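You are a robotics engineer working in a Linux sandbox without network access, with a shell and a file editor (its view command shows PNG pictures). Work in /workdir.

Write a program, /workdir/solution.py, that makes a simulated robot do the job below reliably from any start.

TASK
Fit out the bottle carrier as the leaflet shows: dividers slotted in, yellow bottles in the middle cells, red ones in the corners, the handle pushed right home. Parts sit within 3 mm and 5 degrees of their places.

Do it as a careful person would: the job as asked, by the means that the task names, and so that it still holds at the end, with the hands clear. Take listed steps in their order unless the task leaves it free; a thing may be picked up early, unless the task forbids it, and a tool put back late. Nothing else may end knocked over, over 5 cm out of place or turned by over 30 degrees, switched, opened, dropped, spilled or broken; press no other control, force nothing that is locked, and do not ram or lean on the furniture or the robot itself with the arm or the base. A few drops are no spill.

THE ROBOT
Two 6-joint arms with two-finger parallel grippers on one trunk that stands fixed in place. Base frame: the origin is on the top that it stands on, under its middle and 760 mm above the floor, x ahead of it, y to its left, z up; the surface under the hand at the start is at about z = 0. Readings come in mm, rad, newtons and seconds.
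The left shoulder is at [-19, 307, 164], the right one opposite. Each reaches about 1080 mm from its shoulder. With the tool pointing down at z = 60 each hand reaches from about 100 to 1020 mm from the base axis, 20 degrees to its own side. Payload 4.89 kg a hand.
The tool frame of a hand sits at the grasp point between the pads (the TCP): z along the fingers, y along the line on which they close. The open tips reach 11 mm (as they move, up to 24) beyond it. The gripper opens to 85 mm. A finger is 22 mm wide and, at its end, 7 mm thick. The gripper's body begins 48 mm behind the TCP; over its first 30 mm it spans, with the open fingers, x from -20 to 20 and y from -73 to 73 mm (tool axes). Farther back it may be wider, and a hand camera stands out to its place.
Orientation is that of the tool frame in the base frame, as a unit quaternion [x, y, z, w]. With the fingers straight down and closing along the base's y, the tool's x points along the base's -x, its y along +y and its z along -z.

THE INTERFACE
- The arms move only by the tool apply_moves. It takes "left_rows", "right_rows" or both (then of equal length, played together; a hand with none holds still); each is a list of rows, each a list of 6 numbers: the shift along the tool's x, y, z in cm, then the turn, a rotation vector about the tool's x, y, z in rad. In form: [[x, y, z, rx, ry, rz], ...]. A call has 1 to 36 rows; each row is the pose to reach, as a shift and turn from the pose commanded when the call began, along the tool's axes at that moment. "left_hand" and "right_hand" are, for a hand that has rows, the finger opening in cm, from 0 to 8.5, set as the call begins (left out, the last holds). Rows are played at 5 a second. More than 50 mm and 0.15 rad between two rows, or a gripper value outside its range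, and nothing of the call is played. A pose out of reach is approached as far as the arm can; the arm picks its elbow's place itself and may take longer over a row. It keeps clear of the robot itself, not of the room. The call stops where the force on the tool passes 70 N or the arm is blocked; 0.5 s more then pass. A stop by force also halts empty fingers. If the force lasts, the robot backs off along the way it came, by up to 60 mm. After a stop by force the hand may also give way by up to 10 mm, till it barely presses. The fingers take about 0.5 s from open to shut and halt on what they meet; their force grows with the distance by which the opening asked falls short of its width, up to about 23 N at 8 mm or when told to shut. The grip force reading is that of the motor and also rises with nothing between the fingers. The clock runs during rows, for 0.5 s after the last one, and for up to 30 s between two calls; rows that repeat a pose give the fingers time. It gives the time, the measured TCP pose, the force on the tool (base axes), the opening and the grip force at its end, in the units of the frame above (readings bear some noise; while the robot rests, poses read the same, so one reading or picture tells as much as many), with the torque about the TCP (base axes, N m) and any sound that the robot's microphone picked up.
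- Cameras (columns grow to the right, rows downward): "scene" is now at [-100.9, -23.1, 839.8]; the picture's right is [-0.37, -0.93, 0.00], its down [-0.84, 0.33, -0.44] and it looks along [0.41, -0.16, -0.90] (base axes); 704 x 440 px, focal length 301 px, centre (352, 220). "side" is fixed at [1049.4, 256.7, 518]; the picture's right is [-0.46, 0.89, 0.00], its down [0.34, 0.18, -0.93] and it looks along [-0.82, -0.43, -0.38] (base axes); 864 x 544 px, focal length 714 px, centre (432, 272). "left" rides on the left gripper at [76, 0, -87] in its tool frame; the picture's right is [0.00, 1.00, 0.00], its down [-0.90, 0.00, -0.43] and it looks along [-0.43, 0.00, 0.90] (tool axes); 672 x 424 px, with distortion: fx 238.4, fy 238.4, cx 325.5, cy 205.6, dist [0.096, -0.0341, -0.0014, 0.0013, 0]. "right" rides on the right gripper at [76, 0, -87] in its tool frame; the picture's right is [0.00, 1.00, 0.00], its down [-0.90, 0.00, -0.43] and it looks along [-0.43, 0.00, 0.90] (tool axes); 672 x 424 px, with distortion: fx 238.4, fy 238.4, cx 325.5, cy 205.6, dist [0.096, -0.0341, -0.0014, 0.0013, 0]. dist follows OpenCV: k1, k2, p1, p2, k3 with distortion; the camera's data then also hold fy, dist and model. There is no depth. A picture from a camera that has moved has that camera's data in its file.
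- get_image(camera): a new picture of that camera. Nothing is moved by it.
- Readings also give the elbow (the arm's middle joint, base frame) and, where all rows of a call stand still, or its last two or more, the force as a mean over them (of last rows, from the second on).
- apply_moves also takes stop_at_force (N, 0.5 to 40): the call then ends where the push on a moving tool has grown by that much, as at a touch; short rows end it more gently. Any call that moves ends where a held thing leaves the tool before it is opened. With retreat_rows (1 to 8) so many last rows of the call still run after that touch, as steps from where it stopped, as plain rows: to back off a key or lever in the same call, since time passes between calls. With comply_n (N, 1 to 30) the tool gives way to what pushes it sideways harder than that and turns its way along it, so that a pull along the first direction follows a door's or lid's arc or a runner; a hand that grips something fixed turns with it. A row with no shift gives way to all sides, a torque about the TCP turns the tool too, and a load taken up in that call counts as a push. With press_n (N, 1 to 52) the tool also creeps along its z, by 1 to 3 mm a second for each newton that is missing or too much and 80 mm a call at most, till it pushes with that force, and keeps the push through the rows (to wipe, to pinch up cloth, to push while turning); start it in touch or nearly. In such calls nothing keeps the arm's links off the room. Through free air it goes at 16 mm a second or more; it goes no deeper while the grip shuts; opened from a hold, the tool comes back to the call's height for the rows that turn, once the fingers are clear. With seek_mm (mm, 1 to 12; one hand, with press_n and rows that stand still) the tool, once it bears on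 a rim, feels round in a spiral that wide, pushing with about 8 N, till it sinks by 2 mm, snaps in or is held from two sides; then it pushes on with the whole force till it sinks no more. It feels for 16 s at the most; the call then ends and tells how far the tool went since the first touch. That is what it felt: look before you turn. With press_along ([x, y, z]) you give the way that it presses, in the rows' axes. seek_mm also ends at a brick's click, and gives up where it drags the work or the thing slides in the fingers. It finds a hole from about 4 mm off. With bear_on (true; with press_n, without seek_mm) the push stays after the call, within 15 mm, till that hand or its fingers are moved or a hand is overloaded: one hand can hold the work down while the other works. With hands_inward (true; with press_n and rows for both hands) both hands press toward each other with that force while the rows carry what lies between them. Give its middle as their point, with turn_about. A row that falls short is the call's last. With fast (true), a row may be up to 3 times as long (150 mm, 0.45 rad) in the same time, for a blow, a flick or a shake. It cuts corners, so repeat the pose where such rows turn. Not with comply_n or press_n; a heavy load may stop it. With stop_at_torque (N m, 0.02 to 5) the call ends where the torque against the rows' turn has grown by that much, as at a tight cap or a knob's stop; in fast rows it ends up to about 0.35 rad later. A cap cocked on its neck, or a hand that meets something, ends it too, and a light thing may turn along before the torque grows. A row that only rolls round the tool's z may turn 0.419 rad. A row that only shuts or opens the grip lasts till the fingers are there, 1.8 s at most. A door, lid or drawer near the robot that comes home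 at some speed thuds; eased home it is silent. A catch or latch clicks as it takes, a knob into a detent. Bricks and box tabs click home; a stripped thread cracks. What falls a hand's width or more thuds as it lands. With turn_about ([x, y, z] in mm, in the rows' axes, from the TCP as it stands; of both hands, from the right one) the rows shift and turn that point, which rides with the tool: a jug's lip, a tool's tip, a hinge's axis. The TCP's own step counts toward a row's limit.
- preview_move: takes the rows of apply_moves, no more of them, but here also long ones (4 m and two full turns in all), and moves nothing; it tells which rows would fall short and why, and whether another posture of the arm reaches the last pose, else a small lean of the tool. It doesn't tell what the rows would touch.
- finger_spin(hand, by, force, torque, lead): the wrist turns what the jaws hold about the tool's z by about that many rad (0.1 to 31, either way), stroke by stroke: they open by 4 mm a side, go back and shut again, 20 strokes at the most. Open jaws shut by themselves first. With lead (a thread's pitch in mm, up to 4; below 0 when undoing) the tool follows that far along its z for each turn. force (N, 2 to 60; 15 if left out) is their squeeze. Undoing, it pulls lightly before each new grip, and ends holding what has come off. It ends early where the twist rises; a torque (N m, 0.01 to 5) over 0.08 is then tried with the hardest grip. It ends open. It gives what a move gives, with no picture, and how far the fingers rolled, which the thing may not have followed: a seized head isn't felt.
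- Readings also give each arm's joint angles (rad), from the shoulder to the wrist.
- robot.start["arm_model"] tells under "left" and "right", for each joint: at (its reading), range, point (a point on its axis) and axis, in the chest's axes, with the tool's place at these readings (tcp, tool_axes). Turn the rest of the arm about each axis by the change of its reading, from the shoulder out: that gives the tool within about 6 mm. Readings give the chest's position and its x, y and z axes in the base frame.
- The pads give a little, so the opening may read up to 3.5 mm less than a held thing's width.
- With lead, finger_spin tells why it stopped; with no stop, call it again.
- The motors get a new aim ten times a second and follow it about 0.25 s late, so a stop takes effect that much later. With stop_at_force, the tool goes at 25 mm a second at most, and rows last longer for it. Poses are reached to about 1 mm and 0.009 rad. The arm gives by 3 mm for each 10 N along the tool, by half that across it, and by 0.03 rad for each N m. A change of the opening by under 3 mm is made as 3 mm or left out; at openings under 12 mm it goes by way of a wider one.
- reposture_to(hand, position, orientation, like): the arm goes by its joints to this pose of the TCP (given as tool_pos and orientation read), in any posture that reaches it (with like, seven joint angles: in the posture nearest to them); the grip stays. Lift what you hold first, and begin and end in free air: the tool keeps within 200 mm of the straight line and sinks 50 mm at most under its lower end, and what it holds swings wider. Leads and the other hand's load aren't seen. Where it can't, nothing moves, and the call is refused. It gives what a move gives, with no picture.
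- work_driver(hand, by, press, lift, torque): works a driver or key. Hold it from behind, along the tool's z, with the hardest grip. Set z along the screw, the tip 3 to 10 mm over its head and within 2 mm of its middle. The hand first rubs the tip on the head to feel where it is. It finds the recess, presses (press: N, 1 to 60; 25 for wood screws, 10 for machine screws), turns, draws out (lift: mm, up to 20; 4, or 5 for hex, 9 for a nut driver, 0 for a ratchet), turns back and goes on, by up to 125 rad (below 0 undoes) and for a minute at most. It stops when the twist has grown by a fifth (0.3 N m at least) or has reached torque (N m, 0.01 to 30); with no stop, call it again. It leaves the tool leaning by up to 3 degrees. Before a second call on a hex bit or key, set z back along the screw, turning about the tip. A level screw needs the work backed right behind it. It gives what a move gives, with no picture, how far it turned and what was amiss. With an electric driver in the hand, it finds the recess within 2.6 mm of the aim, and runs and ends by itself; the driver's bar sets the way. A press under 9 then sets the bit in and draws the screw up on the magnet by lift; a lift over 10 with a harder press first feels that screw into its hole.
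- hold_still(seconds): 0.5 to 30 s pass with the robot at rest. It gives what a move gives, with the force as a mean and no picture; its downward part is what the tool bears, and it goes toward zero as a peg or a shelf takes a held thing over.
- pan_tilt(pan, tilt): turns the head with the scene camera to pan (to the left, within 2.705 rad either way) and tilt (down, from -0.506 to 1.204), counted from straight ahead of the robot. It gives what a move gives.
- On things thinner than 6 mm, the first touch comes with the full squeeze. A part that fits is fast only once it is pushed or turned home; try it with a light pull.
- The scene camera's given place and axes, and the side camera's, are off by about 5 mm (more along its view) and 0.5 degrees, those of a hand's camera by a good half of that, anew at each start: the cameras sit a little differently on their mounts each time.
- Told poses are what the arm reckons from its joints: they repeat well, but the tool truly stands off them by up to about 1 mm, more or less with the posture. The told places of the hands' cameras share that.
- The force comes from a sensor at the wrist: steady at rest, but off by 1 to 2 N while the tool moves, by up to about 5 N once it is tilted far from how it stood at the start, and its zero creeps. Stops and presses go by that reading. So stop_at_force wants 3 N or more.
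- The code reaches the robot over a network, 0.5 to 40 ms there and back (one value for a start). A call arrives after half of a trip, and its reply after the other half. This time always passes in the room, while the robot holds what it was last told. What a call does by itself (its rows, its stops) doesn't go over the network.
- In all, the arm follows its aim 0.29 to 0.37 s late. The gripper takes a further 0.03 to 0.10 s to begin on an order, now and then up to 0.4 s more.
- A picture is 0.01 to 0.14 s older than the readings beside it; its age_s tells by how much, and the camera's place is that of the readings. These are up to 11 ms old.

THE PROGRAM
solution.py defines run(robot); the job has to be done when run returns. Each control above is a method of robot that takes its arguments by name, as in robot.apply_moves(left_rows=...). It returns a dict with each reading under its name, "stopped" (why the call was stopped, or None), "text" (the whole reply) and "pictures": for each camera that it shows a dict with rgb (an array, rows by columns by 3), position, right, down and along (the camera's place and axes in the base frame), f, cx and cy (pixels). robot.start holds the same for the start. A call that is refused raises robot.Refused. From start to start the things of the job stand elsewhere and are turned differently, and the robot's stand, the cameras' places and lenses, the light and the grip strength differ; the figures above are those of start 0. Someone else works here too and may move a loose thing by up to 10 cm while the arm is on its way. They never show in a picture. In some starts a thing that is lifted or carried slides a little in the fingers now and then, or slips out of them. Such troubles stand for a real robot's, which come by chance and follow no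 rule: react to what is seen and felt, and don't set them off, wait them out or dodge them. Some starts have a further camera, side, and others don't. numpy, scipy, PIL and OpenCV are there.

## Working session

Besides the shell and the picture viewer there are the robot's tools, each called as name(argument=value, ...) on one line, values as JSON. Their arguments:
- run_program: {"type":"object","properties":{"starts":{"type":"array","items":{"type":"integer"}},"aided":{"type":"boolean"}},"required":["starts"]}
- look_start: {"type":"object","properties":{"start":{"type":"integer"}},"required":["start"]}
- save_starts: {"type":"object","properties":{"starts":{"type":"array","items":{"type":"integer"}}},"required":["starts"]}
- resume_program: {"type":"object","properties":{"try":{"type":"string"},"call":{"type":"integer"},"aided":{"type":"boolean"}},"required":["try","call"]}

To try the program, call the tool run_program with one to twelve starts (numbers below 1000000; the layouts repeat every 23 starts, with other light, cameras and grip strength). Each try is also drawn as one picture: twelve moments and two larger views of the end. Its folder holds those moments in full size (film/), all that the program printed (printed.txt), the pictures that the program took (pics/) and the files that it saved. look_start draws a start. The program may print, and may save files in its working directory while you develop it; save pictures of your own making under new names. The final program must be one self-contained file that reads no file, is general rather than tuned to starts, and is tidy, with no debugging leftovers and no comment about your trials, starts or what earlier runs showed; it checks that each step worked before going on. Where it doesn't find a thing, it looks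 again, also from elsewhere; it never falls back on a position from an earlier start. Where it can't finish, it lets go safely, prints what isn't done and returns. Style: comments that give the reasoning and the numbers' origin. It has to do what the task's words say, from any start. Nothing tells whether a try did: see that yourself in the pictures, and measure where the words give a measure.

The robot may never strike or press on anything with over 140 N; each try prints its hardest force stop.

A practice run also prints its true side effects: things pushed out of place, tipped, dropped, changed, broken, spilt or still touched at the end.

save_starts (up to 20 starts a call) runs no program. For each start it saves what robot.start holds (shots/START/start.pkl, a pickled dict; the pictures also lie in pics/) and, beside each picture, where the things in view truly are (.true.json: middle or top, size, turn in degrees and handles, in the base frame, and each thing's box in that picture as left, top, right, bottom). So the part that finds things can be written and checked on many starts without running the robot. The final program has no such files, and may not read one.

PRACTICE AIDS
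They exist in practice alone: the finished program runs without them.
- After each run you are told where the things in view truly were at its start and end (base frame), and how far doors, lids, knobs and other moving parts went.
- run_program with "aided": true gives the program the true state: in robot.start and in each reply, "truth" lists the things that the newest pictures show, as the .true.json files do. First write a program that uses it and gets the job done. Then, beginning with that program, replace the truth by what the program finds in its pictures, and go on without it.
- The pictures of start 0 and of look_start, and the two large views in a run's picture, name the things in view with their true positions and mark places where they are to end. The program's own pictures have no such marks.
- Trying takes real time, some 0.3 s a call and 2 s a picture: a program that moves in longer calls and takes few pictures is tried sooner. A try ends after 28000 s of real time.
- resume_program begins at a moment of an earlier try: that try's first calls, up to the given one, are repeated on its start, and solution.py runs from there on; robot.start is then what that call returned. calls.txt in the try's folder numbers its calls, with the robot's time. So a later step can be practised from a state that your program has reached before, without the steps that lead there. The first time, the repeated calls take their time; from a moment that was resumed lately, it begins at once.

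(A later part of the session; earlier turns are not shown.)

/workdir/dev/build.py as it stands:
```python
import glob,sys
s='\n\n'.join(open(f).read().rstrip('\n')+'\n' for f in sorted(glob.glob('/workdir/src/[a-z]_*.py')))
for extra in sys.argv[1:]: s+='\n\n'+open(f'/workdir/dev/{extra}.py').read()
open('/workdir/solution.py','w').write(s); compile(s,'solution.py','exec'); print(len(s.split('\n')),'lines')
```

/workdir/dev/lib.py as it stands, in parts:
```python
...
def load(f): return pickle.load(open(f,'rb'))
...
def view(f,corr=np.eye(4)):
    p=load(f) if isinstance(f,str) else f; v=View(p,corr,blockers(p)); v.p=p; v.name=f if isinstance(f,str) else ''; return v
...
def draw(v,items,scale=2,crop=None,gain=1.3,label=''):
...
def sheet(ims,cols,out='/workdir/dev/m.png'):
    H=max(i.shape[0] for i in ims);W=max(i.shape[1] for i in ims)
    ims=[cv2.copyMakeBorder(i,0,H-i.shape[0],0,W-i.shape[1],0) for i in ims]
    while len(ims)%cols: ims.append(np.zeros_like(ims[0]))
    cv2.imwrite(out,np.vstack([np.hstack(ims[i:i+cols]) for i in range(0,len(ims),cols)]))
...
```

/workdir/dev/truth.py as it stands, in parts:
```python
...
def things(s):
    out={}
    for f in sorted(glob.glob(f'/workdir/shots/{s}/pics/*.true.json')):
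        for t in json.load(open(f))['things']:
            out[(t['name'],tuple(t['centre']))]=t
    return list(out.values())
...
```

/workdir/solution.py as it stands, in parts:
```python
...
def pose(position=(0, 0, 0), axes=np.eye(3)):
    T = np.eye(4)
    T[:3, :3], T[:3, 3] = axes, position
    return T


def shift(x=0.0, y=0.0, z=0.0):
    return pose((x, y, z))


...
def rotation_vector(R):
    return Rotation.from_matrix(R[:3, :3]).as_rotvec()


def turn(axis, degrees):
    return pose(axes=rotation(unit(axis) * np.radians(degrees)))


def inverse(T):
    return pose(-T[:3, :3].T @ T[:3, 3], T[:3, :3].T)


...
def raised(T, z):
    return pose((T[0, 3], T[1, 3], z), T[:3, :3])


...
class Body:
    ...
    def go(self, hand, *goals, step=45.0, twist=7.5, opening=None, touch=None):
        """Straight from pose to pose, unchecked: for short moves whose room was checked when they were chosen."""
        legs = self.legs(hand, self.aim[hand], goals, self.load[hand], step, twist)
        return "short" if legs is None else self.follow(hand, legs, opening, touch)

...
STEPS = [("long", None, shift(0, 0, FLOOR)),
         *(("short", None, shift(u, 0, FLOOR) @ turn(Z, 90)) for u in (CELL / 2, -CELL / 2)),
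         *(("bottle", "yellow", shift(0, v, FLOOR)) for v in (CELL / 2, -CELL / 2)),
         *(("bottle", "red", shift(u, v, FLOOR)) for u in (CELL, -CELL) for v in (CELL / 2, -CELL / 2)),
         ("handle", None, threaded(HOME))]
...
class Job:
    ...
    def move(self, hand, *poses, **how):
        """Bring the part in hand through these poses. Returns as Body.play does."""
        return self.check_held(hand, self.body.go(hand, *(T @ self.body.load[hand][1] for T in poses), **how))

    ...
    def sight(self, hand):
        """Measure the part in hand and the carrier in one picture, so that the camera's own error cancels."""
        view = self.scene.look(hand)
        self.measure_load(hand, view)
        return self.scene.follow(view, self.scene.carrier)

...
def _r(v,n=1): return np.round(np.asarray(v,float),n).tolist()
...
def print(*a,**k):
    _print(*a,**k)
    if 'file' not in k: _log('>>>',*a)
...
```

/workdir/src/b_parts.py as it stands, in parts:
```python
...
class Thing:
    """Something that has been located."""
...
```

```bash
cd /workdir/dev && cat >> lib.py <<'EOF'
def lview(run,i):
    f=glob.glob(f'/workdir/runs/{run}/{i:03d}_*pkl')[0]; p=load(f); v=view(p,p['mount']); v.name=f
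    v.things=[Thing(k,T,c) for k,T,c,s in p['things']]; v.carrier=next((t for t in v.things if t.kind=='carrier'),None)
    v.held=next((v.things[i] for i,G in p['load'].values()),None); return v
def raw(v,scale=2,crop=None,gain=1.3): return draw(v,[],scale,crop,gain)
EOF
python - <<'EOF'
from lib import *
sheet([raw(lview('015_start0',i),3,(170,0,500,300),1.6) for i in (21,26,27,29)],2)
EOF
```

```text
(no output)
```

View /workdir/dev/m.png

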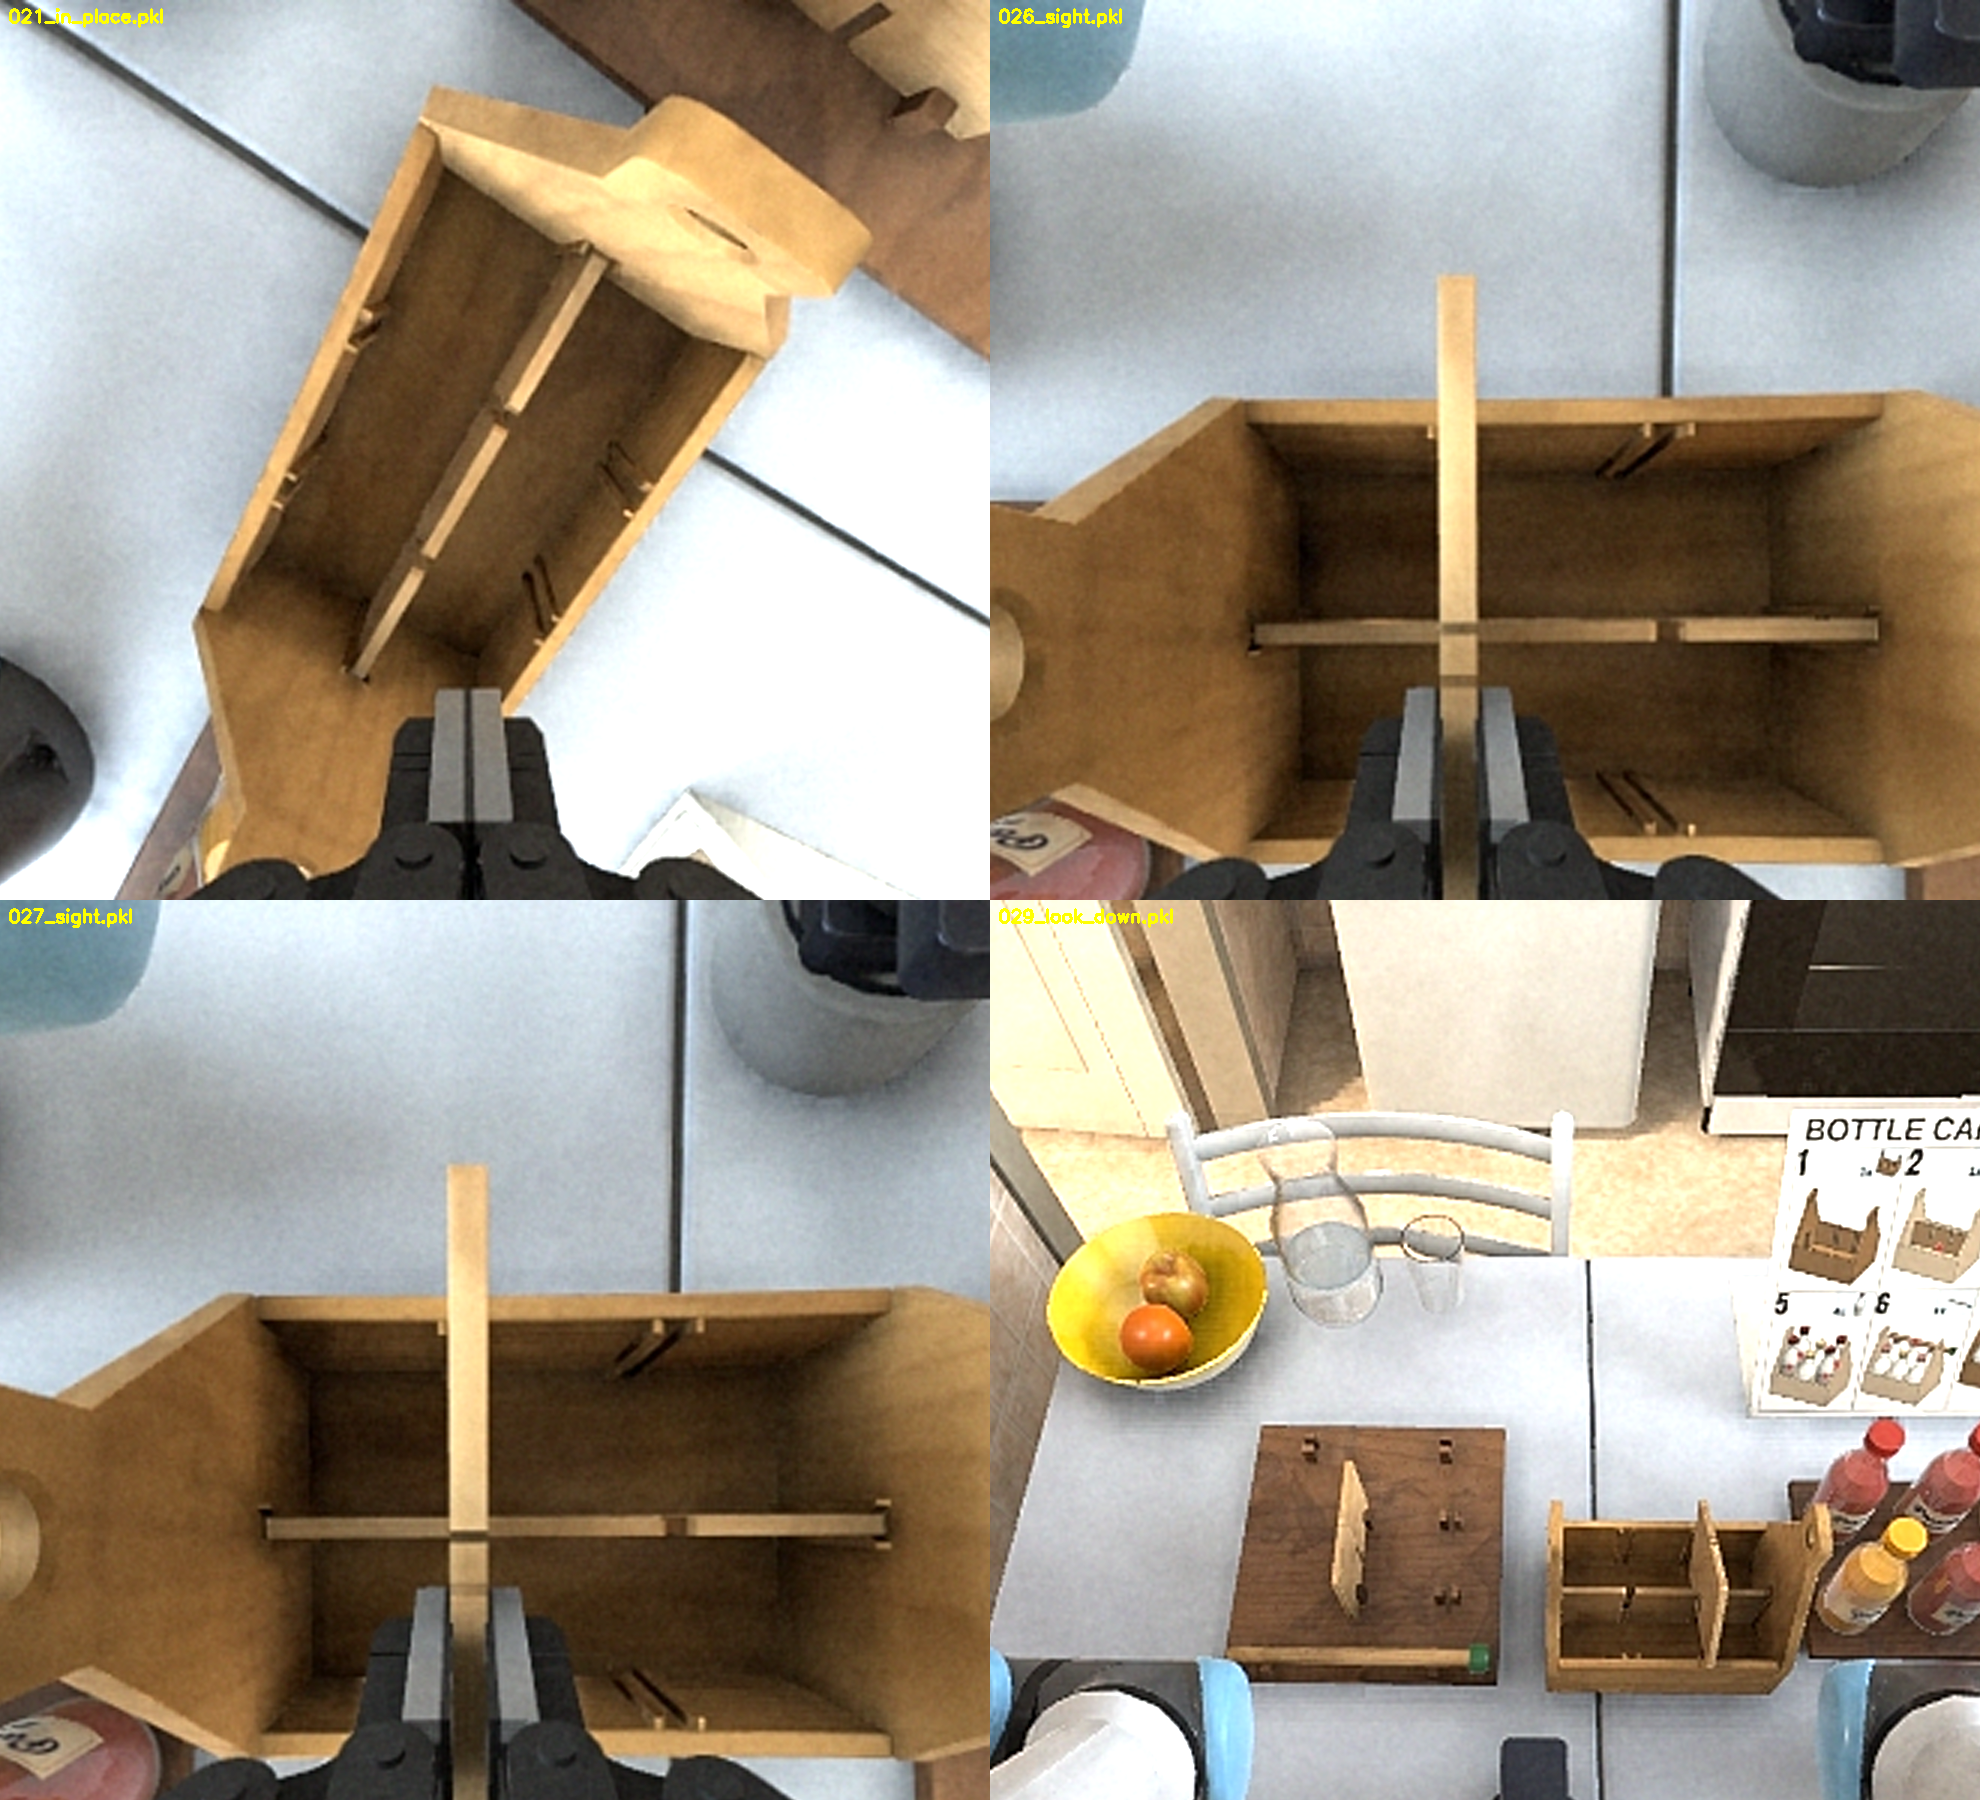

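```bash
cd /workdir; sed -n 160,166p runs/015_start0/log.txt | cut -c1-200; echo; for s in 6 15; do echo == $s; awk '/STEP .\x27handle/{p=1} p' runs/015_start$s/log.txt | sed -n 2,42p | cut -c1-190; done
```

```text
  l t204.1 n12 f p[219.4, -149.2, 266.3] F[0.5, -0.1, 0.7] M[0.01, 0.07, 0.02] w0.0 travel<press_down<in_place 
  l t208.8 n7 f12 p[219.6, -149.9, 176.6] F[0.6, -0.3, 1.9] M[0.05, -0.02, 0.02] w0.0 press_down<in_place<_step stopped in row 4 (left hand): TOUCH
  l t210.2 n5 f30 p[220.1, -149.4, 176.0] F[0.7, 0.8, 3.2] M[-0.09, 0.02, 0.03] w0.0 press_down<in_place<_step stopped in row 2 (left hand): TOUCH
  l t211.8 n5 f p[219.5, -148.6, 206.1] F[-0.4, -0.1, 0.3] M[0.03, -0.06, 0.01] w0.0 rise<press_down<in_place 
  l t213.4 n5 f p[219.3, -148.4, 267.6] F[-0.3, 0.4, 0.1] M[-0.05, -0.05, 0.01] w0.0 rise<press_down<in_place 
IN_PLACE False
>>> The short divider: it is not in its place. Looking again.

== 6
CHOSE handle [149.0, 164.0, 31.0] 3.4 ('left', [-12.0, 0.0, 158.0], 'lean', 10.0) cpu 139
  r t925.6 n17 f p[401.0, -285.8, 729.8] F[2.6, -1.0, 0.7] M[0.07, 0.29, 0.09] w46.3 travel<park<travel 
  l t929.8 n17 f p[147.0, 127.2, 268.1] F[0.0, -0.4, 0.4] M[0.06, 0.02, -0.02] w40.0 travel<take<fetch 
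PIC 119_review left review<take<fetch cpu 139
      fit handle s0.91 n122 [1.0, -1.4, 0.0, 0.1] sd[0.14, 0.55, 0.49, 0.14] ERR[1.1, -1.3, -0.1] tilt 90/90.0 refit
  l t938.2 n10 f8.0 p[148.0, 126.1, 97.7] F[0.2, -0.6, 0.4] M[0.09, 0.03, -0.01] w40.0 take<fetch<_step 
PIC 120_review left review<take<fetch cpu 139
      fit handle s0.86 n118 [-0.4, -1.5, 0.2, 0.0] sd[0.08, 0.78, 0.45, 0.08] ERR[0.7, -2.9, 0.1] tilt 90/90.0 refit
  l t942.0 n8 f8.0 p[147.2, 124.3, 43.3] F[0.4, -0.4, 0.3] M[0.06, 0.08, -0.03] w40.0 take<fetch<_step 
  l t943.8 n4 f p[147.7, 124.1, 43.1] F[0.0, -0.4, 0.1] M[0.08, 0.07, 0.02] w15.6 grip<shut<take 
  l t945.9 n7 f p[148.0, 124.5, 82.7] F[0.0, -0.3, -0.5] M[0.02, 0.01, -0.03] w15.6 lift<fetch<_step 
  l t948.4 n9 f p[147.9, 124.9, 262.6] F[0.7, -0.1, -0.3] M[0.01, 0.11, -0.04] w15.6 lift<fetch<_step 
  l t953.5 n21 f p[223.2, -401.0, 265.9] F[-0.2, -1.0, 0.3] M[0.16, -0.06, -0.06] w15.6 travel<carry<arrive 
PIC 121_sight left sight<arrive<fetch cpu 140
      fit handle s0.73 n111 [-1.2, 0.1, -0.5, 0.1, 0.3, 0.3] sd[1.27, 0.07, 0.65, 0.16, 0.4, 0.06] ERR[1.0, -4.1, 2.2] tilt 90/90.2 measure_load
      fit handle s0.74 n111 [-1.2, 0.1, -0.5, 0.1, 0.3, 0.3] sd[1.27, 0.07, 0.65, 0.16, 0.41, 0.06] ERR[1.0, -4.1, 2.2] tilt 90/90.2 measure_load
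      fit carrier s0.00 n0 [0.0, 0.0, 0.0, 0.0] sd0.0 ERR[-0.7, -1.5, 2.0] tilt 0/0.0 dyaw -0.4 refit
PIC 122_sight left sight<arrive<fetch cpu 140
      fit handle s0.74 n111 [-0.2, -0.0, 0.1, 0.0, -0.0, 0.1] sd[1.26, 0.06, 0.65, 0.16, 0.4, 0.06] ERR[1.0, -4.3, 2.1] tilt 90/90.1 measure_load
      fit handle s0.74 n111 [-0.1, -0.0, 0.2, 0.0, -0.1, 0.1] sd[1.26, 0.06, 0.65, 0.16, 0.41, 0.06] ERR[1.0, -4.3, 2.0] tilt 90/90.1 measure_load
      fit carrier s0.00 n0 [0.0, 0.0, 0.0, 0.0] sd0.0 ERR[-0.7, -1.5, 2.0] tilt 0/0.0 dyaw -0.4 refit
  l t955.3 n4 f p[223.2, -400.1, 264.8] F[0.1, -1.1, 0.2] M[0.17, -0.01, -0.06] w15.6 travel<carry<arrive 
PIC 123_sight left sight<arrive<fetch cpu 140
      fit handle s0.76 n108 [0.2, -0.2, -0.3, 0.0, 0.0, 0.0] sd[1.3, 0.06, 0.67, 0.16, 0.42, 0.06] ERR[0.6, -4.2, 2.3] tilt 90/90.1 measure_load
      fit handle s0.76 n108 [0.2, -0.2, -0.3, 0.0, 0.0, 0.0] sd[1.29, 0.06, 0.67, 0.16, 0.42, 0.06] ERR[0.6, -4.2, 2.3] tilt 90/90.1 measure_load
      fit carrier s0.00 n0 [0.0, 0.0, 0.0, 0.0] sd0.0 ERR[-0.7, -1.5, 2.0] tilt 0/0.0 dyaw -0.4 refit
PIC 124_sight left sight<arrive<fetch cpu 140
      fit handle s0.74 n107 [0.1, -0.0, -0.0, 0.0, -0.0, 0.0] sd[1.32, 0.06, 0.67, 0.16, 0.42, 0.06] ERR[0.6, -4.1, 2.3] tilt 90/90.0 measure_load
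      fit handle s0.75 n106 [0.1, -0.0, -0.1, 0.0, -0.0, 0.0] sd[1.32, 0.06, 0.67, 0.16, 0.42, 0.06] ERR[0.6, -4.1, 2.3] tilt 90/90.1 measure_load
      fit carrier s0.00 n0 [0.0, 0.0, 0.0, 0.0] sd0.0 ERR[-0.7, -1.5, 2.0] tilt 0/0.0 dyaw -0.4 refit
  l t957.1 n4 f p[223.1, -400.1, 264.7] F[0.0, -0.9, -0.1] M[0.14, -0.03, -0.06] w15.6 travel<carry<arrive 
PIC 125_sight left sight<arrive<fetch cpu 140
      fit handle s0.75 n108 [0.2, 0.1, -0.3, 0.0, -0.1, 0.0] sd[1.29, 0.06, 0.66, 0.16, 0.42, 0.06] ERR[0.6, -3.9, 2.4] tilt 90/90.0 measure_load
      fit handle s0.75 n108 [0.2, 0.1, -0.3, 0.0, -0.1, 0.0] sd[1.29, 0.06, 0.66, 0.16, 0.42, 0.06] ERR[0.6, -3.9, 2.4] tilt 90/90.0 measure_load
      fit carrier s0.00 n0 [0.0, 0.0, 0.0, 0.0] sd0.0 ERR[-0.7, -1.5, 2.0] tilt 0/0.0 dyaw -0.4 refit
PIC 126_sight left sight<arrive<fetch cpu 140
      fit handle s0.76 n108 [0.1, 0.0, -0.1, -0.0, 0.0, 0.0] sd[1.29, 0.06, 0.66, 0.16, 0.42, 0.06] ERR[0.6, -3.8, 2.4] tilt 90/90.0 measure_load
      fit handle s0.76 n108 [0.1, 0.0, -0.1, -0.0, -0.0, -0.0] sd[1.29, 0.06, 0.66, 0.16, 0.42, 0.06] ERR[0.6, -3.7, 2.4] tilt 90/90.0 measure_load
      fit carrier s0.00 n0 [0.0, 0.0, 0.0, 0.0] sd0.0 ERR[-0.7, -1.5, 2.0] tilt 0/0.0 dyaw -0.4 refit
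>>> The handle: the carrier is not where it was. Looking again.
  l t958.8 n4 f p[223.2, -400.1, 264.7] F[-0.2, -1.0, 0.1] M[0.16, -0.05, -0.06] w15.6 let_go<_step 
== 15
CHOSE handle [166.0, 200.0, 30.0] 8.4 ('left', [-12.0, -3.0, 160.0], 'lean', 15.0) cpu 43
  r t580.6 n17 f p[400.6, -284.9, 730.5] F[2.5, 0.1, 3.5] M[0.01, 0.6, -0.02] w45.9 travel<park<travel 
  l t584.7 n17 f p[164.1, 161.0, 267.4] F[-0.9, 0.6, -1.9] M[-0.13, -0.21, -0.03] w40.0 travel<take<fetch 
PIC 072_review left review<take<fetch cpu 43
      fit handle s0.86 n144 [0.4, -0.2, -0.1, -0.0] sd[0.13, 0.55, 0.5, 0.11] ERR[0.2, 0.5, -0.8] tilt 90/90.0 refit
  l t593.1 n10 f8.0 p[164.6, 160.4, 96.5] F[-0.7, 0.6, -2.6] M[-0.12, -0.18, -0.01] w40.0 take<fetch<_step 
PIC 073_review left review<take<fetch cpu 43
      fit handle s0.80 n124 [0.1, -0.6, 0.1, 0.0] sd[0.11, 0.67, 0.46, 0.08] ERR[0.3, -0.2, -0.6] tilt 90/90.0 refit
  l t596.8 n8 f8.0 p[164.9, 159.7, 41.7] F[-1.4, 0.1, -1.3] M[-0.04, -0.24, 0.02] w40.0 take<fetch<_step 
  l t598.4 n4 f p[164.3, 159.8, 42.6] F[-0.2, 0.2, -0.1] M[-0.13, -0.24, 0.01] w15.5 grip<shut<take 
  l t600.4 n7 f p[163.9, 159.1, 81.7] F[-0.2, 0.3, -2.1] M[-0.09, -0.13, -0.02] w15.5 lift<fetch<_step 
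  l t603.1 n10 f p[163.1, 159.7, 261.9] F[-0.8, 1.1, -3.2] M[-0.2, -0.24, -0.04] w15.5 lift<fetch<_step 
  l t608.0 n21 f p[223.2, -353.2, 264.1] F[-1.1, 1.1, -1.2] M[-0.18, -0.16, 0.03] w15.5 travel<carry<arrive 
PIC 074_sight left sight<arrive<fetch cpu 44
      fit handle s0.63 n102 [-0.8, -0.1, 0.4, 0.0, 0.4, -0.0] sd[1.37, 0.07, 0.65, 0.17, 0.53, 0.06] ERR[0.1, -1.9, -0.1] tilt 90/90.4 measure_load
      fit handle s0.64 n101 [-0.8, -0.1, 0.4, 0.0, 0.4, -0.0] sd[1.37, 0.08, 0.65, 0.17, 0.53, 0.06] ERR[0.1, -2.0, -0.1] tilt 90/90.4 measure_load
      fit carrier s0.00 n0 [0.0, 0.0, 0.0, 0.0] sd0.0 ERR[0.6, -1.9, -0.0] tilt 0/0.0 dyaw -0.2 refit
PIC 075_sight left sight<arrive<fetch cpu 44
      fit handle s0.64 n102 [-0.6, -0.0, 0.2, -0.0, 0.3, -0.0] sd[1.37, 0.08, 0.65, 0.17, 0.51, 0.06] ERR[0.1, -2.5, -0.1] tilt 90/90.6 measure_load
      fit handle s0.65 n102 [-0.7, -0.0, 0.2, 0.0, 0.3, 0.0] sd[1.38, 0.08, 0.66, 0.17, 0.52, 0.06] ERR[0.1, -2.6, -0.1] tilt 90/90.6 measure_load
      fit carrier s0.00 n0 [0.0, 0.0, 0.0, 0.0] sd0.0 ERR[0.6, -1.9, -0.0] tilt 0/0.0 dyaw -0.2 refit
  l t609.7 n4 f p[224.2, -351.5, 264.4] F[-0.4, 0.6, -1.5] M[-0.11, -0.04, 0.02] w15.5 travel<carry<arrive 
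PIC 076_sight left sight<arrive<fetch cpu 44
      fit handle s0.63 n107 [-0.6, -0.0, 0.2, 0.0, 0.1, 0.0] sd[1.4, 0.08, 0.65, 0.17, 0.51, 0.06] ERR[-0.6, -2.6, -0.2] tilt 90/90.3 measure_load
      fit handle s0.63 n107 [-0.6, -0.0, 0.2, 0.0, 0.1, 0.0] sd[1.4, 0.08, 0.65, 0.17, 0.51, 0.06] ERR[-0.7, -2.6, -0.2] tilt 90/90.3 measure_load
      fit carrier s0.00 n0 [0.0, 0.0, 0.0, 0.0] sd0.0 ERR[0.6, -1.9, -0.0] tilt 0/0.0 dyaw -0.2 refit
  l t611.6 n6 f p[224.2, -350.3, 364.1] F[-1.1, 0.6, -1.4] M[-0.12, -0.16, 0.0] w15.5 arrive<fetch<_step 
PIC 077_sight left sight<arrive<fetch cpu 44
      fit handle s0.66 n107 [-0.6, -0.0, 0.0, 0.0, 0.3, 0.1] sd[1.32, 0.08, 0.63, 0.17, 0.48, 0.06] ERR[-0.7, -4.0, -0.4] tilt 89/90.4 measure_load
      fit handle s0.67 n108 [-0.6, -0.0, 0.0, 0.0, 0.3, 0.1] sd[1.31, 0.07, 0.63, 0.17, 0.48, 0.06] ERR[-0.7, -4.0, -0.4] tilt 89/90.4 measure_load
      fit carrier s0.62 n20 [0.5, 1.9, 0.0, 0.0] sd[1.71, 0.35, 0.5, 0.34] ERR[1.1, 0.1, -0.0] tilt 0/0.0 dyaw -0.1 refit
  l t613.6 n6 f p[224.0, -350.1, 264.1] F[-0.1, 0.3, -0.4] M[-0.06, -0.01, 0.04] w15.5 travel<carry<arrive 
PIC 078_sight left sight<arrive<fetch cpu 44
      fit handle s0.63 n105 [-0.6, -0.3, 0.2, 0.0, 0.1, -0.0] sd[1.38, 0.08, 0.66, 0.17, 0.5, 0.06] ERR[-0.5, -4.5, -0.8] tilt 89/90.1 measure_load
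      fit handle s0.63 n105 [-0.6, -0.3, 0.2, 0.0, 0.1, -0.0] sd[1.39, 0.08, 0.66, 0.17, 0.5, 0.06] ERR[-0.5, -4.5, -0.9] tilt 89/90.1 measure_load
      fit carrier s0.00 n0 [0.0, 0.0, 0.0, 0.0] sd0.0 ERR[0.6, -1.9, -0.0] tilt 0/0.0 dyaw -0.2 refit
  l t615.6 n6 f p[223.5, -349.0, 363.8] F[-0.9, 0.1, -0.9] M[-0.07, -0.14, 0.02] w15.5 arrive<fetch<_step 
PIC 079_sight left sight<arrive<fetch cpu 44
      fit handle s0.74 n108 [-0.1, 0.3, 0.3, -0.0, 0.1, 0.1] sd[1.28, 0.07, 0.63, 0.17, 0.47, 0.06] ERR[-0.7, -4.6, -0.5] tilt 89/89.9 measure_load
      fit handle s0.72 n109 [-0.1, 0.3, 0.3, -0.0, 0.1, 0.1] sd[1.26, 0.07, 0.63, 0.17, 0.47, 0.06] ERR[-0.7, -4.6, -0.5] tilt 89/90.0 measure_load
      fit carrier s0.00 n0 [0.0, 0.0, 0.0, 0.0] sd0.0 ERR[0.6, -1.9, -0.0] tilt 0/0.0 dyaw -0.2 refit
```

```bash
cd /workdir && awk '/STEP .\x27handle/{p=1} p' runs/015_start8/log.txt | sed -n 10,90p | cut -c1-190; grep -n -B6 ">>> The red" runs/015_start6/log.txt | cut -c1-200; head -20 runs/015_start0/calls.txt | cut -c1-150
```

```text
  l t547.4 n8 f8.0 p[163.4, 227.8, 42.3] F[0.1, 1.0, 0.2] M[-0.11, 0.02, 0.0] w40.0 take<fetch<_step 
  l t549.0 n4 f p[163.4, 227.8, 42.3] F[-0.3, 0.7, -0.6] M[-0.04, -0.03, 0.01] w15.5 grip<shut<take 
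  l t551.1 n7 f p[164.3, 227.8, 82.3] F[0.5, 0.8, -1.3] M[-0.08, 0.08, 0.0] w15.5 lift<fetch<_step 
  l t553.7 n10 f p[163.6, 227.7, 262.8] F[0.4, 0.9, -1.2] M[-0.1, 0.06, -0.01] w15.5 lift<fetch<_step 
  l t558.7 n21 f p[224.6, -305.8, 263.0] F[-0.4, -0.4, -1.4] M[0.08, -0.06, 0.0] w15.5 travel<carry<arrive 
PIC 070_sight left sight<arrive<fetch cpu 37
      fit handle s0.66 n91 [-0.4, 0.5, -0.6, -0.0, -0.2, 0.1] sd[1.47, 0.08, 0.64, 0.16, 0.72, 0.07] ERR[0.4, -1.2, -0.4] tilt 90/89.7 measure_load
      fit handle s0.66 n91 [-0.4, 0.5, -0.6, -0.0, -0.2, 0.1] sd[1.48, 0.08, 0.64, 0.16, 0.72, 0.07] ERR[0.4, -1.2, -0.4] tilt 90/89.7 measure_load
      fit carrier s0.69 n62 [-0.1, 1.8, -0.0, 0.1] sd[0.44, 0.26, 0.47, 0.33] ERR[0.8, 0.7, 0.1] tilt 0/0.0 dyaw -0.0 refit
  l t562.3 n8 f8.0 p[225.0, -303.0, 210.4] F[0.4, 0.9, -0.9] M[-0.1, 0.05, 0.01] w15.5 advance<fetch<_step 
PIC 071_sight left sight<advance<fetch cpu 37
      fit handle s0.64 n92 [0.0, -0.1, 0.1, 0.0, 0.1, -0.0] sd[1.47, 0.08, 0.65, 0.16, 0.75, 0.07] ERR[0.4, -1.4, -0.0] tilt 90/89.8 measure_load
      fit handle s0.64 n92 [0.0, -0.1, 0.1, 0.0, 0.1, -0.0] sd[1.47, 0.08, 0.65, 0.16, 0.75, 0.07] ERR[0.4, -1.4, -0.0] tilt 90/89.8 measure_load
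      fit carrier s0.66 n42 [0.0, 0.1, -0.1, -0.2] sd[0.46, 0.27, 0.48, 0.27] ERR[0.9, 0.8, -0.0] tilt 0/0.0 dyaw -0.2 refit
  l t565.4 n7 f8.0 p[224.3, -263.6, 210.4] F[1.3, 0.2, -1.1] M[-0.04, 0.1, -0.06] w15.5 advance<fetch<_step 
  l t571.2 n6 f6.0 p[224.8, -142.0, 210.5] F[0.3, 0.2, -0.8] M[0.01, 0.01, -0.02] w15.5 push<_step 
  l t572.8 n4 f p[224.9, -142.0, 210.4] F[-0.2, 0.3, -0.2] M[-0.02, -0.03, -0.01] w40.0 grip<release<_step 
  l t574.6 n6 f p[224.9, -141.9, 261.0] F[0.3, 0.4, -0.6] M[-0.04, 0.06, 0.0] w40.0 rise<_step 
  l t576.1 n4 f p[224.7, -142.1, 268.2] F[-0.2, 0.9, -1.2] M[-0.07, -0.03, -0.03] w40.0 rise<_step 
  l t579.7 n15 f p[226.5, -31.5, 300.6] F[-0.4, 0.2, -0.1] M[0.0, -0.05, 0.01] w40.0 travel<push_home<_step 
PIC 072_push_home left push_home<_step cpu 38
  l t583.6 n16 f p[225.7, -30.7, 300.4] F[0.2, 0.2, -1.1] M[0.02, 0.04, 0.0] w40.0 travel<push_home<_step 
PIC 073_push_home left push_home<_step cpu 38
      fit handle s0.54 n252 [-3.8, -0.1, -0.1, -8.3, 0.3] sd[0.69, 0.11, 0.27, 0.48, 0.11] ERR[0.4, -1.5, 0.0] tilt 81/81.7 push_home
CHOSE handle [225.0, -101.0, 197.0] 1.2 ('left', [-12.0, 0.0, 50.0], 'lean', 2.0) cpu 38
  l t585.5 n5 f p[225.8, -28.8, 268.4] F[0.5, -0.2, -0.2] M[0.04, 0.07, 0.02] w40.0 travel<push_home<_step 
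  l t589.2 n5 f8.0 p[225.5, -28.7, 198.6] F[0.1, 0.5, 0.1] M[-0.06, 0.0, 0.01] w40.0 push_home<_step 
  l t591.0 n4 f p[225.4, -28.7, 198.6] F[-0.3, 0.2, 0.1] M[-0.03, 0.03, -0.03] w15.5 grip<shut<push_home 
  l t594.7 n10 f8.0 p[226.1, 14.4, 210.2] F[0.2, 0.2, -0.9] M[0.03, 0.02, 0.0] w15.5 advance<push_home<_step 
PIC 074_sight left sight<advance<push_home cpu 38
      fit handle s0.54 n63 [1.1, 0.3, 0.5, -0.0, 0.7, 0.1] sd[0.74, 0.11, 1.48, 0.17, 1.67, 0.1] ERR[0.0, -0.4, -1.6] tilt 89/90.5 measure_load
      fit handle s0.57 n64 [2.0, 0.4, 1.4, -0.0, 0.2, 0.1] sd[0.4, 0.1, 1.42, 0.16, 1.59, 0.1] ERR[0.1, 0.7, -1.7] tilt 89/90.0 measure_load
      fit handle s0.57 n64 [2.1, 0.4, 1.5, -0.0, 0.1, 0.1] sd[0.43, 0.1, 1.6, 0.16, 1.94, 0.1] ERR[0.1, 0.7, -1.6] tilt 89/89.9 measure_load
      fit carrier s0.51 n128 [-0.6, -3.8, -0.3, 0.0] sd[0.17, 0.14, 0.34, 0.17] ERR[0.3, -3.0, -0.3] tilt 0/0.0 dyaw -0.2 refit
  l t597.2 n7 f8.0 p[225.5, 34.6, 212.7] F[0.4, -0.8, 3.3] M[0.17, 0.05, 0.0] w15.5 advance<push_home<_step 
  l t598.8 n4 f6.0 p[225.5, 48.1, 212.7] F[0.0, -1.8, 4.0] M[0.16, 0.07, 0.03] w15.5 push<push_home<_step 
  l t600.8 n4 f p[225.5, 48.3, 212.7] F[0.5, 0.2, -1.1] M[0.02, 0.06, 0.01] w40.0 grip<release<push_home 
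  l t602.7 n6 f p[225.3, 49.5, 261.0] F[0.3, 0.3, -1.2] M[-0.01, 0.04, 0.0] w40.0 rise<push_home<_step 
  l t604.1 n4 f p[225.5, 49.2, 266.7] F[-0.1, 0.2, -1.5] M[0.02, 0.0, -0.01] w40.0 rise<push_home<_step 
PIC 075_in_place left in_place<_step cpu 38
      fit carrier s0.56 n299 [0.0, 2.7, 0.2, -0.0] sd[0.15, 0.15, 0.34, 0.09] ERR[0.3, -0.3, -0.1] tilt 0/0.0 dyaw -0.2 refit
      fit handle s0.79 n95 [0.4, 1.2, -0.1] sd[0.1, 0.37, 1.32] ERR[0.7, 0.9, -0.2] tilt 90/90.0 in_place
IN_PLACE True
>>> The carrier is fitted out.
425-  r t560.1 n7 f8.0 p[222.2, -498.2, 232.4] F[0.4, -0.8, 0.0] M[0.1, 0.07, 0.01] w52.5 take<fetch<_step 
426-PIC 067_review right review<take<fetch cpu 106
427-      fit bottle s0.56 n116 [-0.2, 0.2, -0.1] sd[0.15, 0.22, 0.44] ERR[-0.8, -0.1, -0.1] tilt 0/0.0 refit
428-  r t564.0 n8 f8.0 p[222.3, -498.0, 177.6] F[0.4, -0.1, 0.0] M[0.02, 0.08, 0.02] w52.5 take<fetch<_step 
429-  r t565.7 n4 f p[222.4, -497.9, 177.8] F[-0.1, 0.2, 3.2] M[0.11, -0.01, 0.0] w26.5 grip<shut<take 
430-  r t567.5 n7 f p[222.6, -498.0, 217.0] F[-0.1, -0.3, -0.4] M[0.06, 0.01, -0.02] w0.0 lift<fetch<_step stopped in row 7 (right hand): the held thing left the tool; the commanded pose is now the me
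431:>>> The red bottle: it slipped from the fingers. Looking again.
--
516-PIC 083_review right review<take<stand_up cpu 115
517-      fit bottle s0.68 n124 [1.9, 5.3, -0.3, -0.6] sd[0.24, 0.27, 0.47, 0.26] ERR[0.6, -1.6, 0.1] tilt 90/90.0 refit
518-  r t678.7 n11 f8.0 p[424.8, -332.0, 85.5] F[-0.7, -0.8, -0.2] M[0.12, -0.06, -0.05] w74.1 take<stand_up<fetch 
519-PIC 084_review right review<take<stand_up cpu 115
520-      fit bottle s0.55 n90 [0.5, -2.1, -0.7, -0.0] sd[0.2, 0.16, 0.32, 0.29] ERR[1.1, -3.7, -0.6] tilt 90/90.0 refit
521-  r t682.0 n8 f8.0 p[426.2, -334.3, 44.8] F[-0.2, -1.0, 0.9] M[0.1, -0.02, -0.01] w74.1 take<stand_up<fetch stopped in row 7 (right hand): TOUCH
522:>>> The red bottle: the fingers met something on their way down. Looking again.
--
569-PIC 094_review right review<take<stand_up cpu 121
570-      fit bottle s0.69 n124 [1.6, 5.2, -0.4, -0.5] sd[0.24, 0.28, 0.47, 0.26] ERR[0.4, -1.9, -0.1] tilt 90/90.0 refit
571-  r t748.4 n11 f8.0 p[426.1, -332.5, 86.5] F[-0.5, -1.6, 0.4] M[0.19, -0.04, -0.05] w74.1 take<stand_up<fetch 
572-PIC 095_review right review<take<stand_up cpu 121
573-      fit bottle s0.50 n90 [0.6, -1.7, -0.5, 0.0] sd[0.21, 0.17, 0.33, 0.3] ERR[1.0, -3.5, -0.6] tilt 90/90.0 refit
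574-  r t752.0 n8 f8.0 p[426.7, -334.7, 37.5] F[-0.9, -0.9, 0.4] M[0.1, -0.1, -0.06] w74.1 take<stand_up<fetch stopped in row 8 (right hand): TOUCH
575:>>> The red bottle: the fingers met something on their way down. Looking again.
1 1.4 s apply_moves
2 2.8 s apply_moves
3 5.8 s apply_moves
4 9.3 s apply_moves
5 10.5 s pan_tilt
6 10.5 s get_image
7 14.5 s apply_moves
8 14.5 s get_image
9 16.7 s apply_moves
10 16.7 s get_image
11 19.1 s apply_moves
12 19.1 s get_image
13 21.3 s apply_moves
14 21.3 s get_image
15 28.7 s apply_moves
16 32.3 s apply_moves
17 32.3 s get_image
18 36.1 s apply_moves
19 36.1 s get_image
20 42.4 s apply_moves
```

```bash
cd /workdir/dev && cat > resume.py <<'EOF'
"""python resume.py RUN PIC script : builds solution.py = src + tail + state of that picture + dev/script.py (defines trial(job))."""
import sys,glob,pickle,base64,subprocess,numpy as np
run,pic,script=sys.argv[1],int(sys.argv[2]),sys.argv[3]
P=[pickle.load(open(f,'rb')) for f in sorted(glob.glob(f'/workdir/runs/{run}/[0-9]*.pkl'))[:pic]]
p=P[-1]; mounts={q['camera']:q['mount'].tolist() for q in P}
n=int(run.split('start')[1]); st=pickle.load(open(f'/workdir/shots/{n%23}/start.pkl','rb'))
state=dict(mounts=mounts,things=[(k,T.tolist(),c,s) for k,T,c,s in p['things']],load={h:(i,G.tolist()) for h,(i,G) in p['load'].items()},now=p['now'],arm_model=st['arm_model'])
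state['now']={k:v for k,v in state['now'].items() if k!='text'}
open('/workdir/dev/state.py','w').write(f'''_STATE={state!r}
def _run(robot):
    robot.start={{**_STATE['now'],'arm_model':_STATE['arm_model']}}
    job=Job(robot); s=job.scene; s.things.clear()
    for k,T,c,seated in _STATE['things']:
        t=Thing(k,np.array(T),c); s.things.append(t)
        if k=='carrier': s.carrier=t
        if seated: s.seats[t]=inverse(s.carrier.pose)@t.pose
    s.mounts.update({{k:np.array(v) for k,v in _STATE['mounts'].items()}})
    for h,(i,G) in _STATE['load'].items(): job.body.load[h]=(s.things[i],np.array(G)); job.origin=s.things[i].pose
    trial(job)
''')
subprocess.run(['python','/workdir/dev/build.py','tail','state',script])
calls=[l.split() for l in open(f'/workdir/runs/{run}/calls.txt') if 'get_image' in l]; print('try',run,'call',calls[pic-1][0])
EOF
cat > x_short.py <<'EOF'
def trial(job):
    b,s=job.body,job.scene; h='left'; part=b.load[h][0]
    seat=STEPS[1][2]; rel=inverse(s.carrier.pose)@part.pose
    if rel[:3,0]@seat[:3,0]<0: seat=seat@turn(Z,180)
    for off,pitch in ((1,0),(2,0),(3,0),(0,0),(1.5,0),(-1,0),(2.5,0),(1,2),(1,-2),(4,0),(0.5,0),(-2,0)):
        job.sight(h); C0=s.carrier.pose; G0=b.load[h][1]
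        e=shift(off)@turn(Y,pitch)
        job.move(h,C0@raised(seat,93)@e,touch=8); job.sight(h); C0=s.carrier.pose; G0=b.load[h][1]
        r=job.move(h,C0@raised(seat,93)@e,C0@raised(seat,68)@e,touch=6); F=b.now['left_force']; M=b.now['left_torque']
        job.sight(h); now=inverse(s.carrier.pose@seat)@part.pose
        print('off',off,'pitch',pitch,r,'foot',_r(now[:3,3]),'pitch',_r(np.degrees(rotation_vector(now)[1])),'slid',_r(np.degrees(rotation_vector(b.load[h][1]@inverse(G0))[1])),'carrier',_r((inverse(C0@seat)@s.carrier.pose@seat)[:2,3]),F,M)
        b.go(h,raised(b.aim[h],195),touch=20)
EOF
python resume.py 015_start0 26 x_short; python - <<'EOF'
from lib import *
import cv2
v=lview('015_start6',83); w=lview('015_start6',84)
sheet([raw(v,2,None,1.2),raw(w,2,None,1.2)],1)
EOF
```

```text
1647 lines
try 015_start0 call 74
```

```bash
cd /workdir; ls; ls src dev runs | head -120; wc -l src/*.py; cat dev/x_short.py; cat dev/resume.py
```

```text
dev
pics
runs
shots
solution.py
src
start0
dev:
base0.py
build.py
dbg.py
exp1.py
exp2.py
exp3.py
fake.py
fakerun.py
geo.py
lib.py
m.png
m2.png
reach.py
resume.py
show.py
state.py
sub.py
survey.py
t_bot.py
t_cal.py
t_dims.py
t_find.py
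t_hand.py
t_lie.py
t_mask.py
t_out.py
t_rod.py
t_strip.py
tail.py
truth.py
x_short.py

runs:
002_start1
004_start9
005_start9
006_start12
007_start12
008_start12
009_start12
010_start12
011_start12
012_start12
013_start0
013_start2
013_start7
013_start8
014_start0
014_start2
014_start7
014_start8
015_start0
015_start15
015_start6
015_start8

src:
a_geometry.py
b_parts.py
c_arm.py
d_motion.py
e_vision.py
f_finding.py
g_scene.py
h_ways.py
i_job.py
  117 src/a_geometry.py
   71 src/b_parts.py
  153 src/c_arm.py
  195 src/d_motion.py
  304 src/e_vision.py
  120 src/f_finding.py
  164 src/g_scene.py
  111 src/h_ways.py
  299 src/i_job.py
 1534 total
def trial(job):
    b,s=job.body,job.scene; h='left'; part=b.load[h][0]
    seat=STEPS[1][2]; rel=inverse(s.carrier.pose)@part.pose
    if rel[:3,0]@seat[:3,0]<0: seat=seat@turn(Z,180)
    for off,pitch in ((1,0),(2,0),(3,0),(0,0),(1.5,0),(-1,0),(2.5,0),(1,2),(1,-2),(4,0),(0.5,0),(-2,0)):
        job.sight(h); C0=s.carrier.pose; G0=b.load[h][1]
        e=shift(off)@turn(Y,pitch)
        job.move(h,C0@raised(seat,93)@e,touch=8); job.sight(h); C0=s.carrier.pose; G0=b.load[h][1]
        r=job.move(h,C0@raised(seat,93)@e,C0@raised(seat,68)@e,touch=6); F=b.now['left_force']; M=b.now['left_torque']
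        job.sight(h); now=inverse(s.carrier.pose@seat)@part.pose
        print('off',off,'pitch',pitch,r,'foot',_r(now[:3,3]),'pitch',_r(np.degrees(rotation_vector(now)[1])),'slid',_r(np.degrees(rotation_vector(b.load[h][1]@inverse(G0))[1])),'carrier',_r((inverse(C0@seat)@s.carrier.pose@seat)[:2,3]),F,M)
        b.go(h,raised(b.aim[h],195),touch=20)
"""python resume.py RUN PIC script : builds solution.py = src + tail + state of that picture + dev/script.py (defines trial(job))."""
import sys,glob,pickle,base64,subprocess,numpy as np
run,pic,script=sys.argv[1],int(sys.argv[2]),sys.argv[3]
P=[pickle.load(open(f,'rb')) for f in sorted(glob.glob(f'/workdir/runs/{run}/[0-9]*.pkl'))[:pic]]
p=P[-1]; mounts={q['camera']:q['mount'].tolist() for q in P}
n=int(run.split('start')[1]); st=pickle.load(open(f'/workdir/shots/{n%23}/start.pkl','rb'))
state=dict(mounts=mounts,things=[(k,T.tolist(),c,s) for k,T,c,s in p['things']],load={h:(i,G.tolist()) for h,(i,G) in p['load'].items()},now=p['now'],arm_model=st['arm_model'])
state['now']={k:v for k,v in state['now'].items() if k!='text'}
open('/workdir/dev/state.py','w').write(f'''_STATE={state!r}
def _run(robot):
    robot.start={{**_STATE['now'],'arm_model':_STATE['arm_model']}}
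    job=Job(robot); s=job.scene; s.things.clear()
    for k,T,c,seated in _STATE['things']:
        t=Thing(k,np.array(T),c); s.things.append(t)
        if k=='carrier': s.carrier=t
        if seated: s.seats[t]=inverse(s.carrier.pose)@t.pose
    s.mounts.update({{k:np.array(v) for k,v in _STATE['mounts'].items()}})
    for h,(i,G) in _STATE['load'].items(): job.body.load[h]=(s.things[i],np.array(G)); job.origin=s.things[i].pose
    trial(job)
''')
subprocess.run(['python','/workdir/dev/build.py','tail','state',script])
calls=[l.split() for l in open(f'/workdir/runs/{run}/calls.txt') if 'get_image' in l]; print('try',run,'call',calls[pic-1][0])
```

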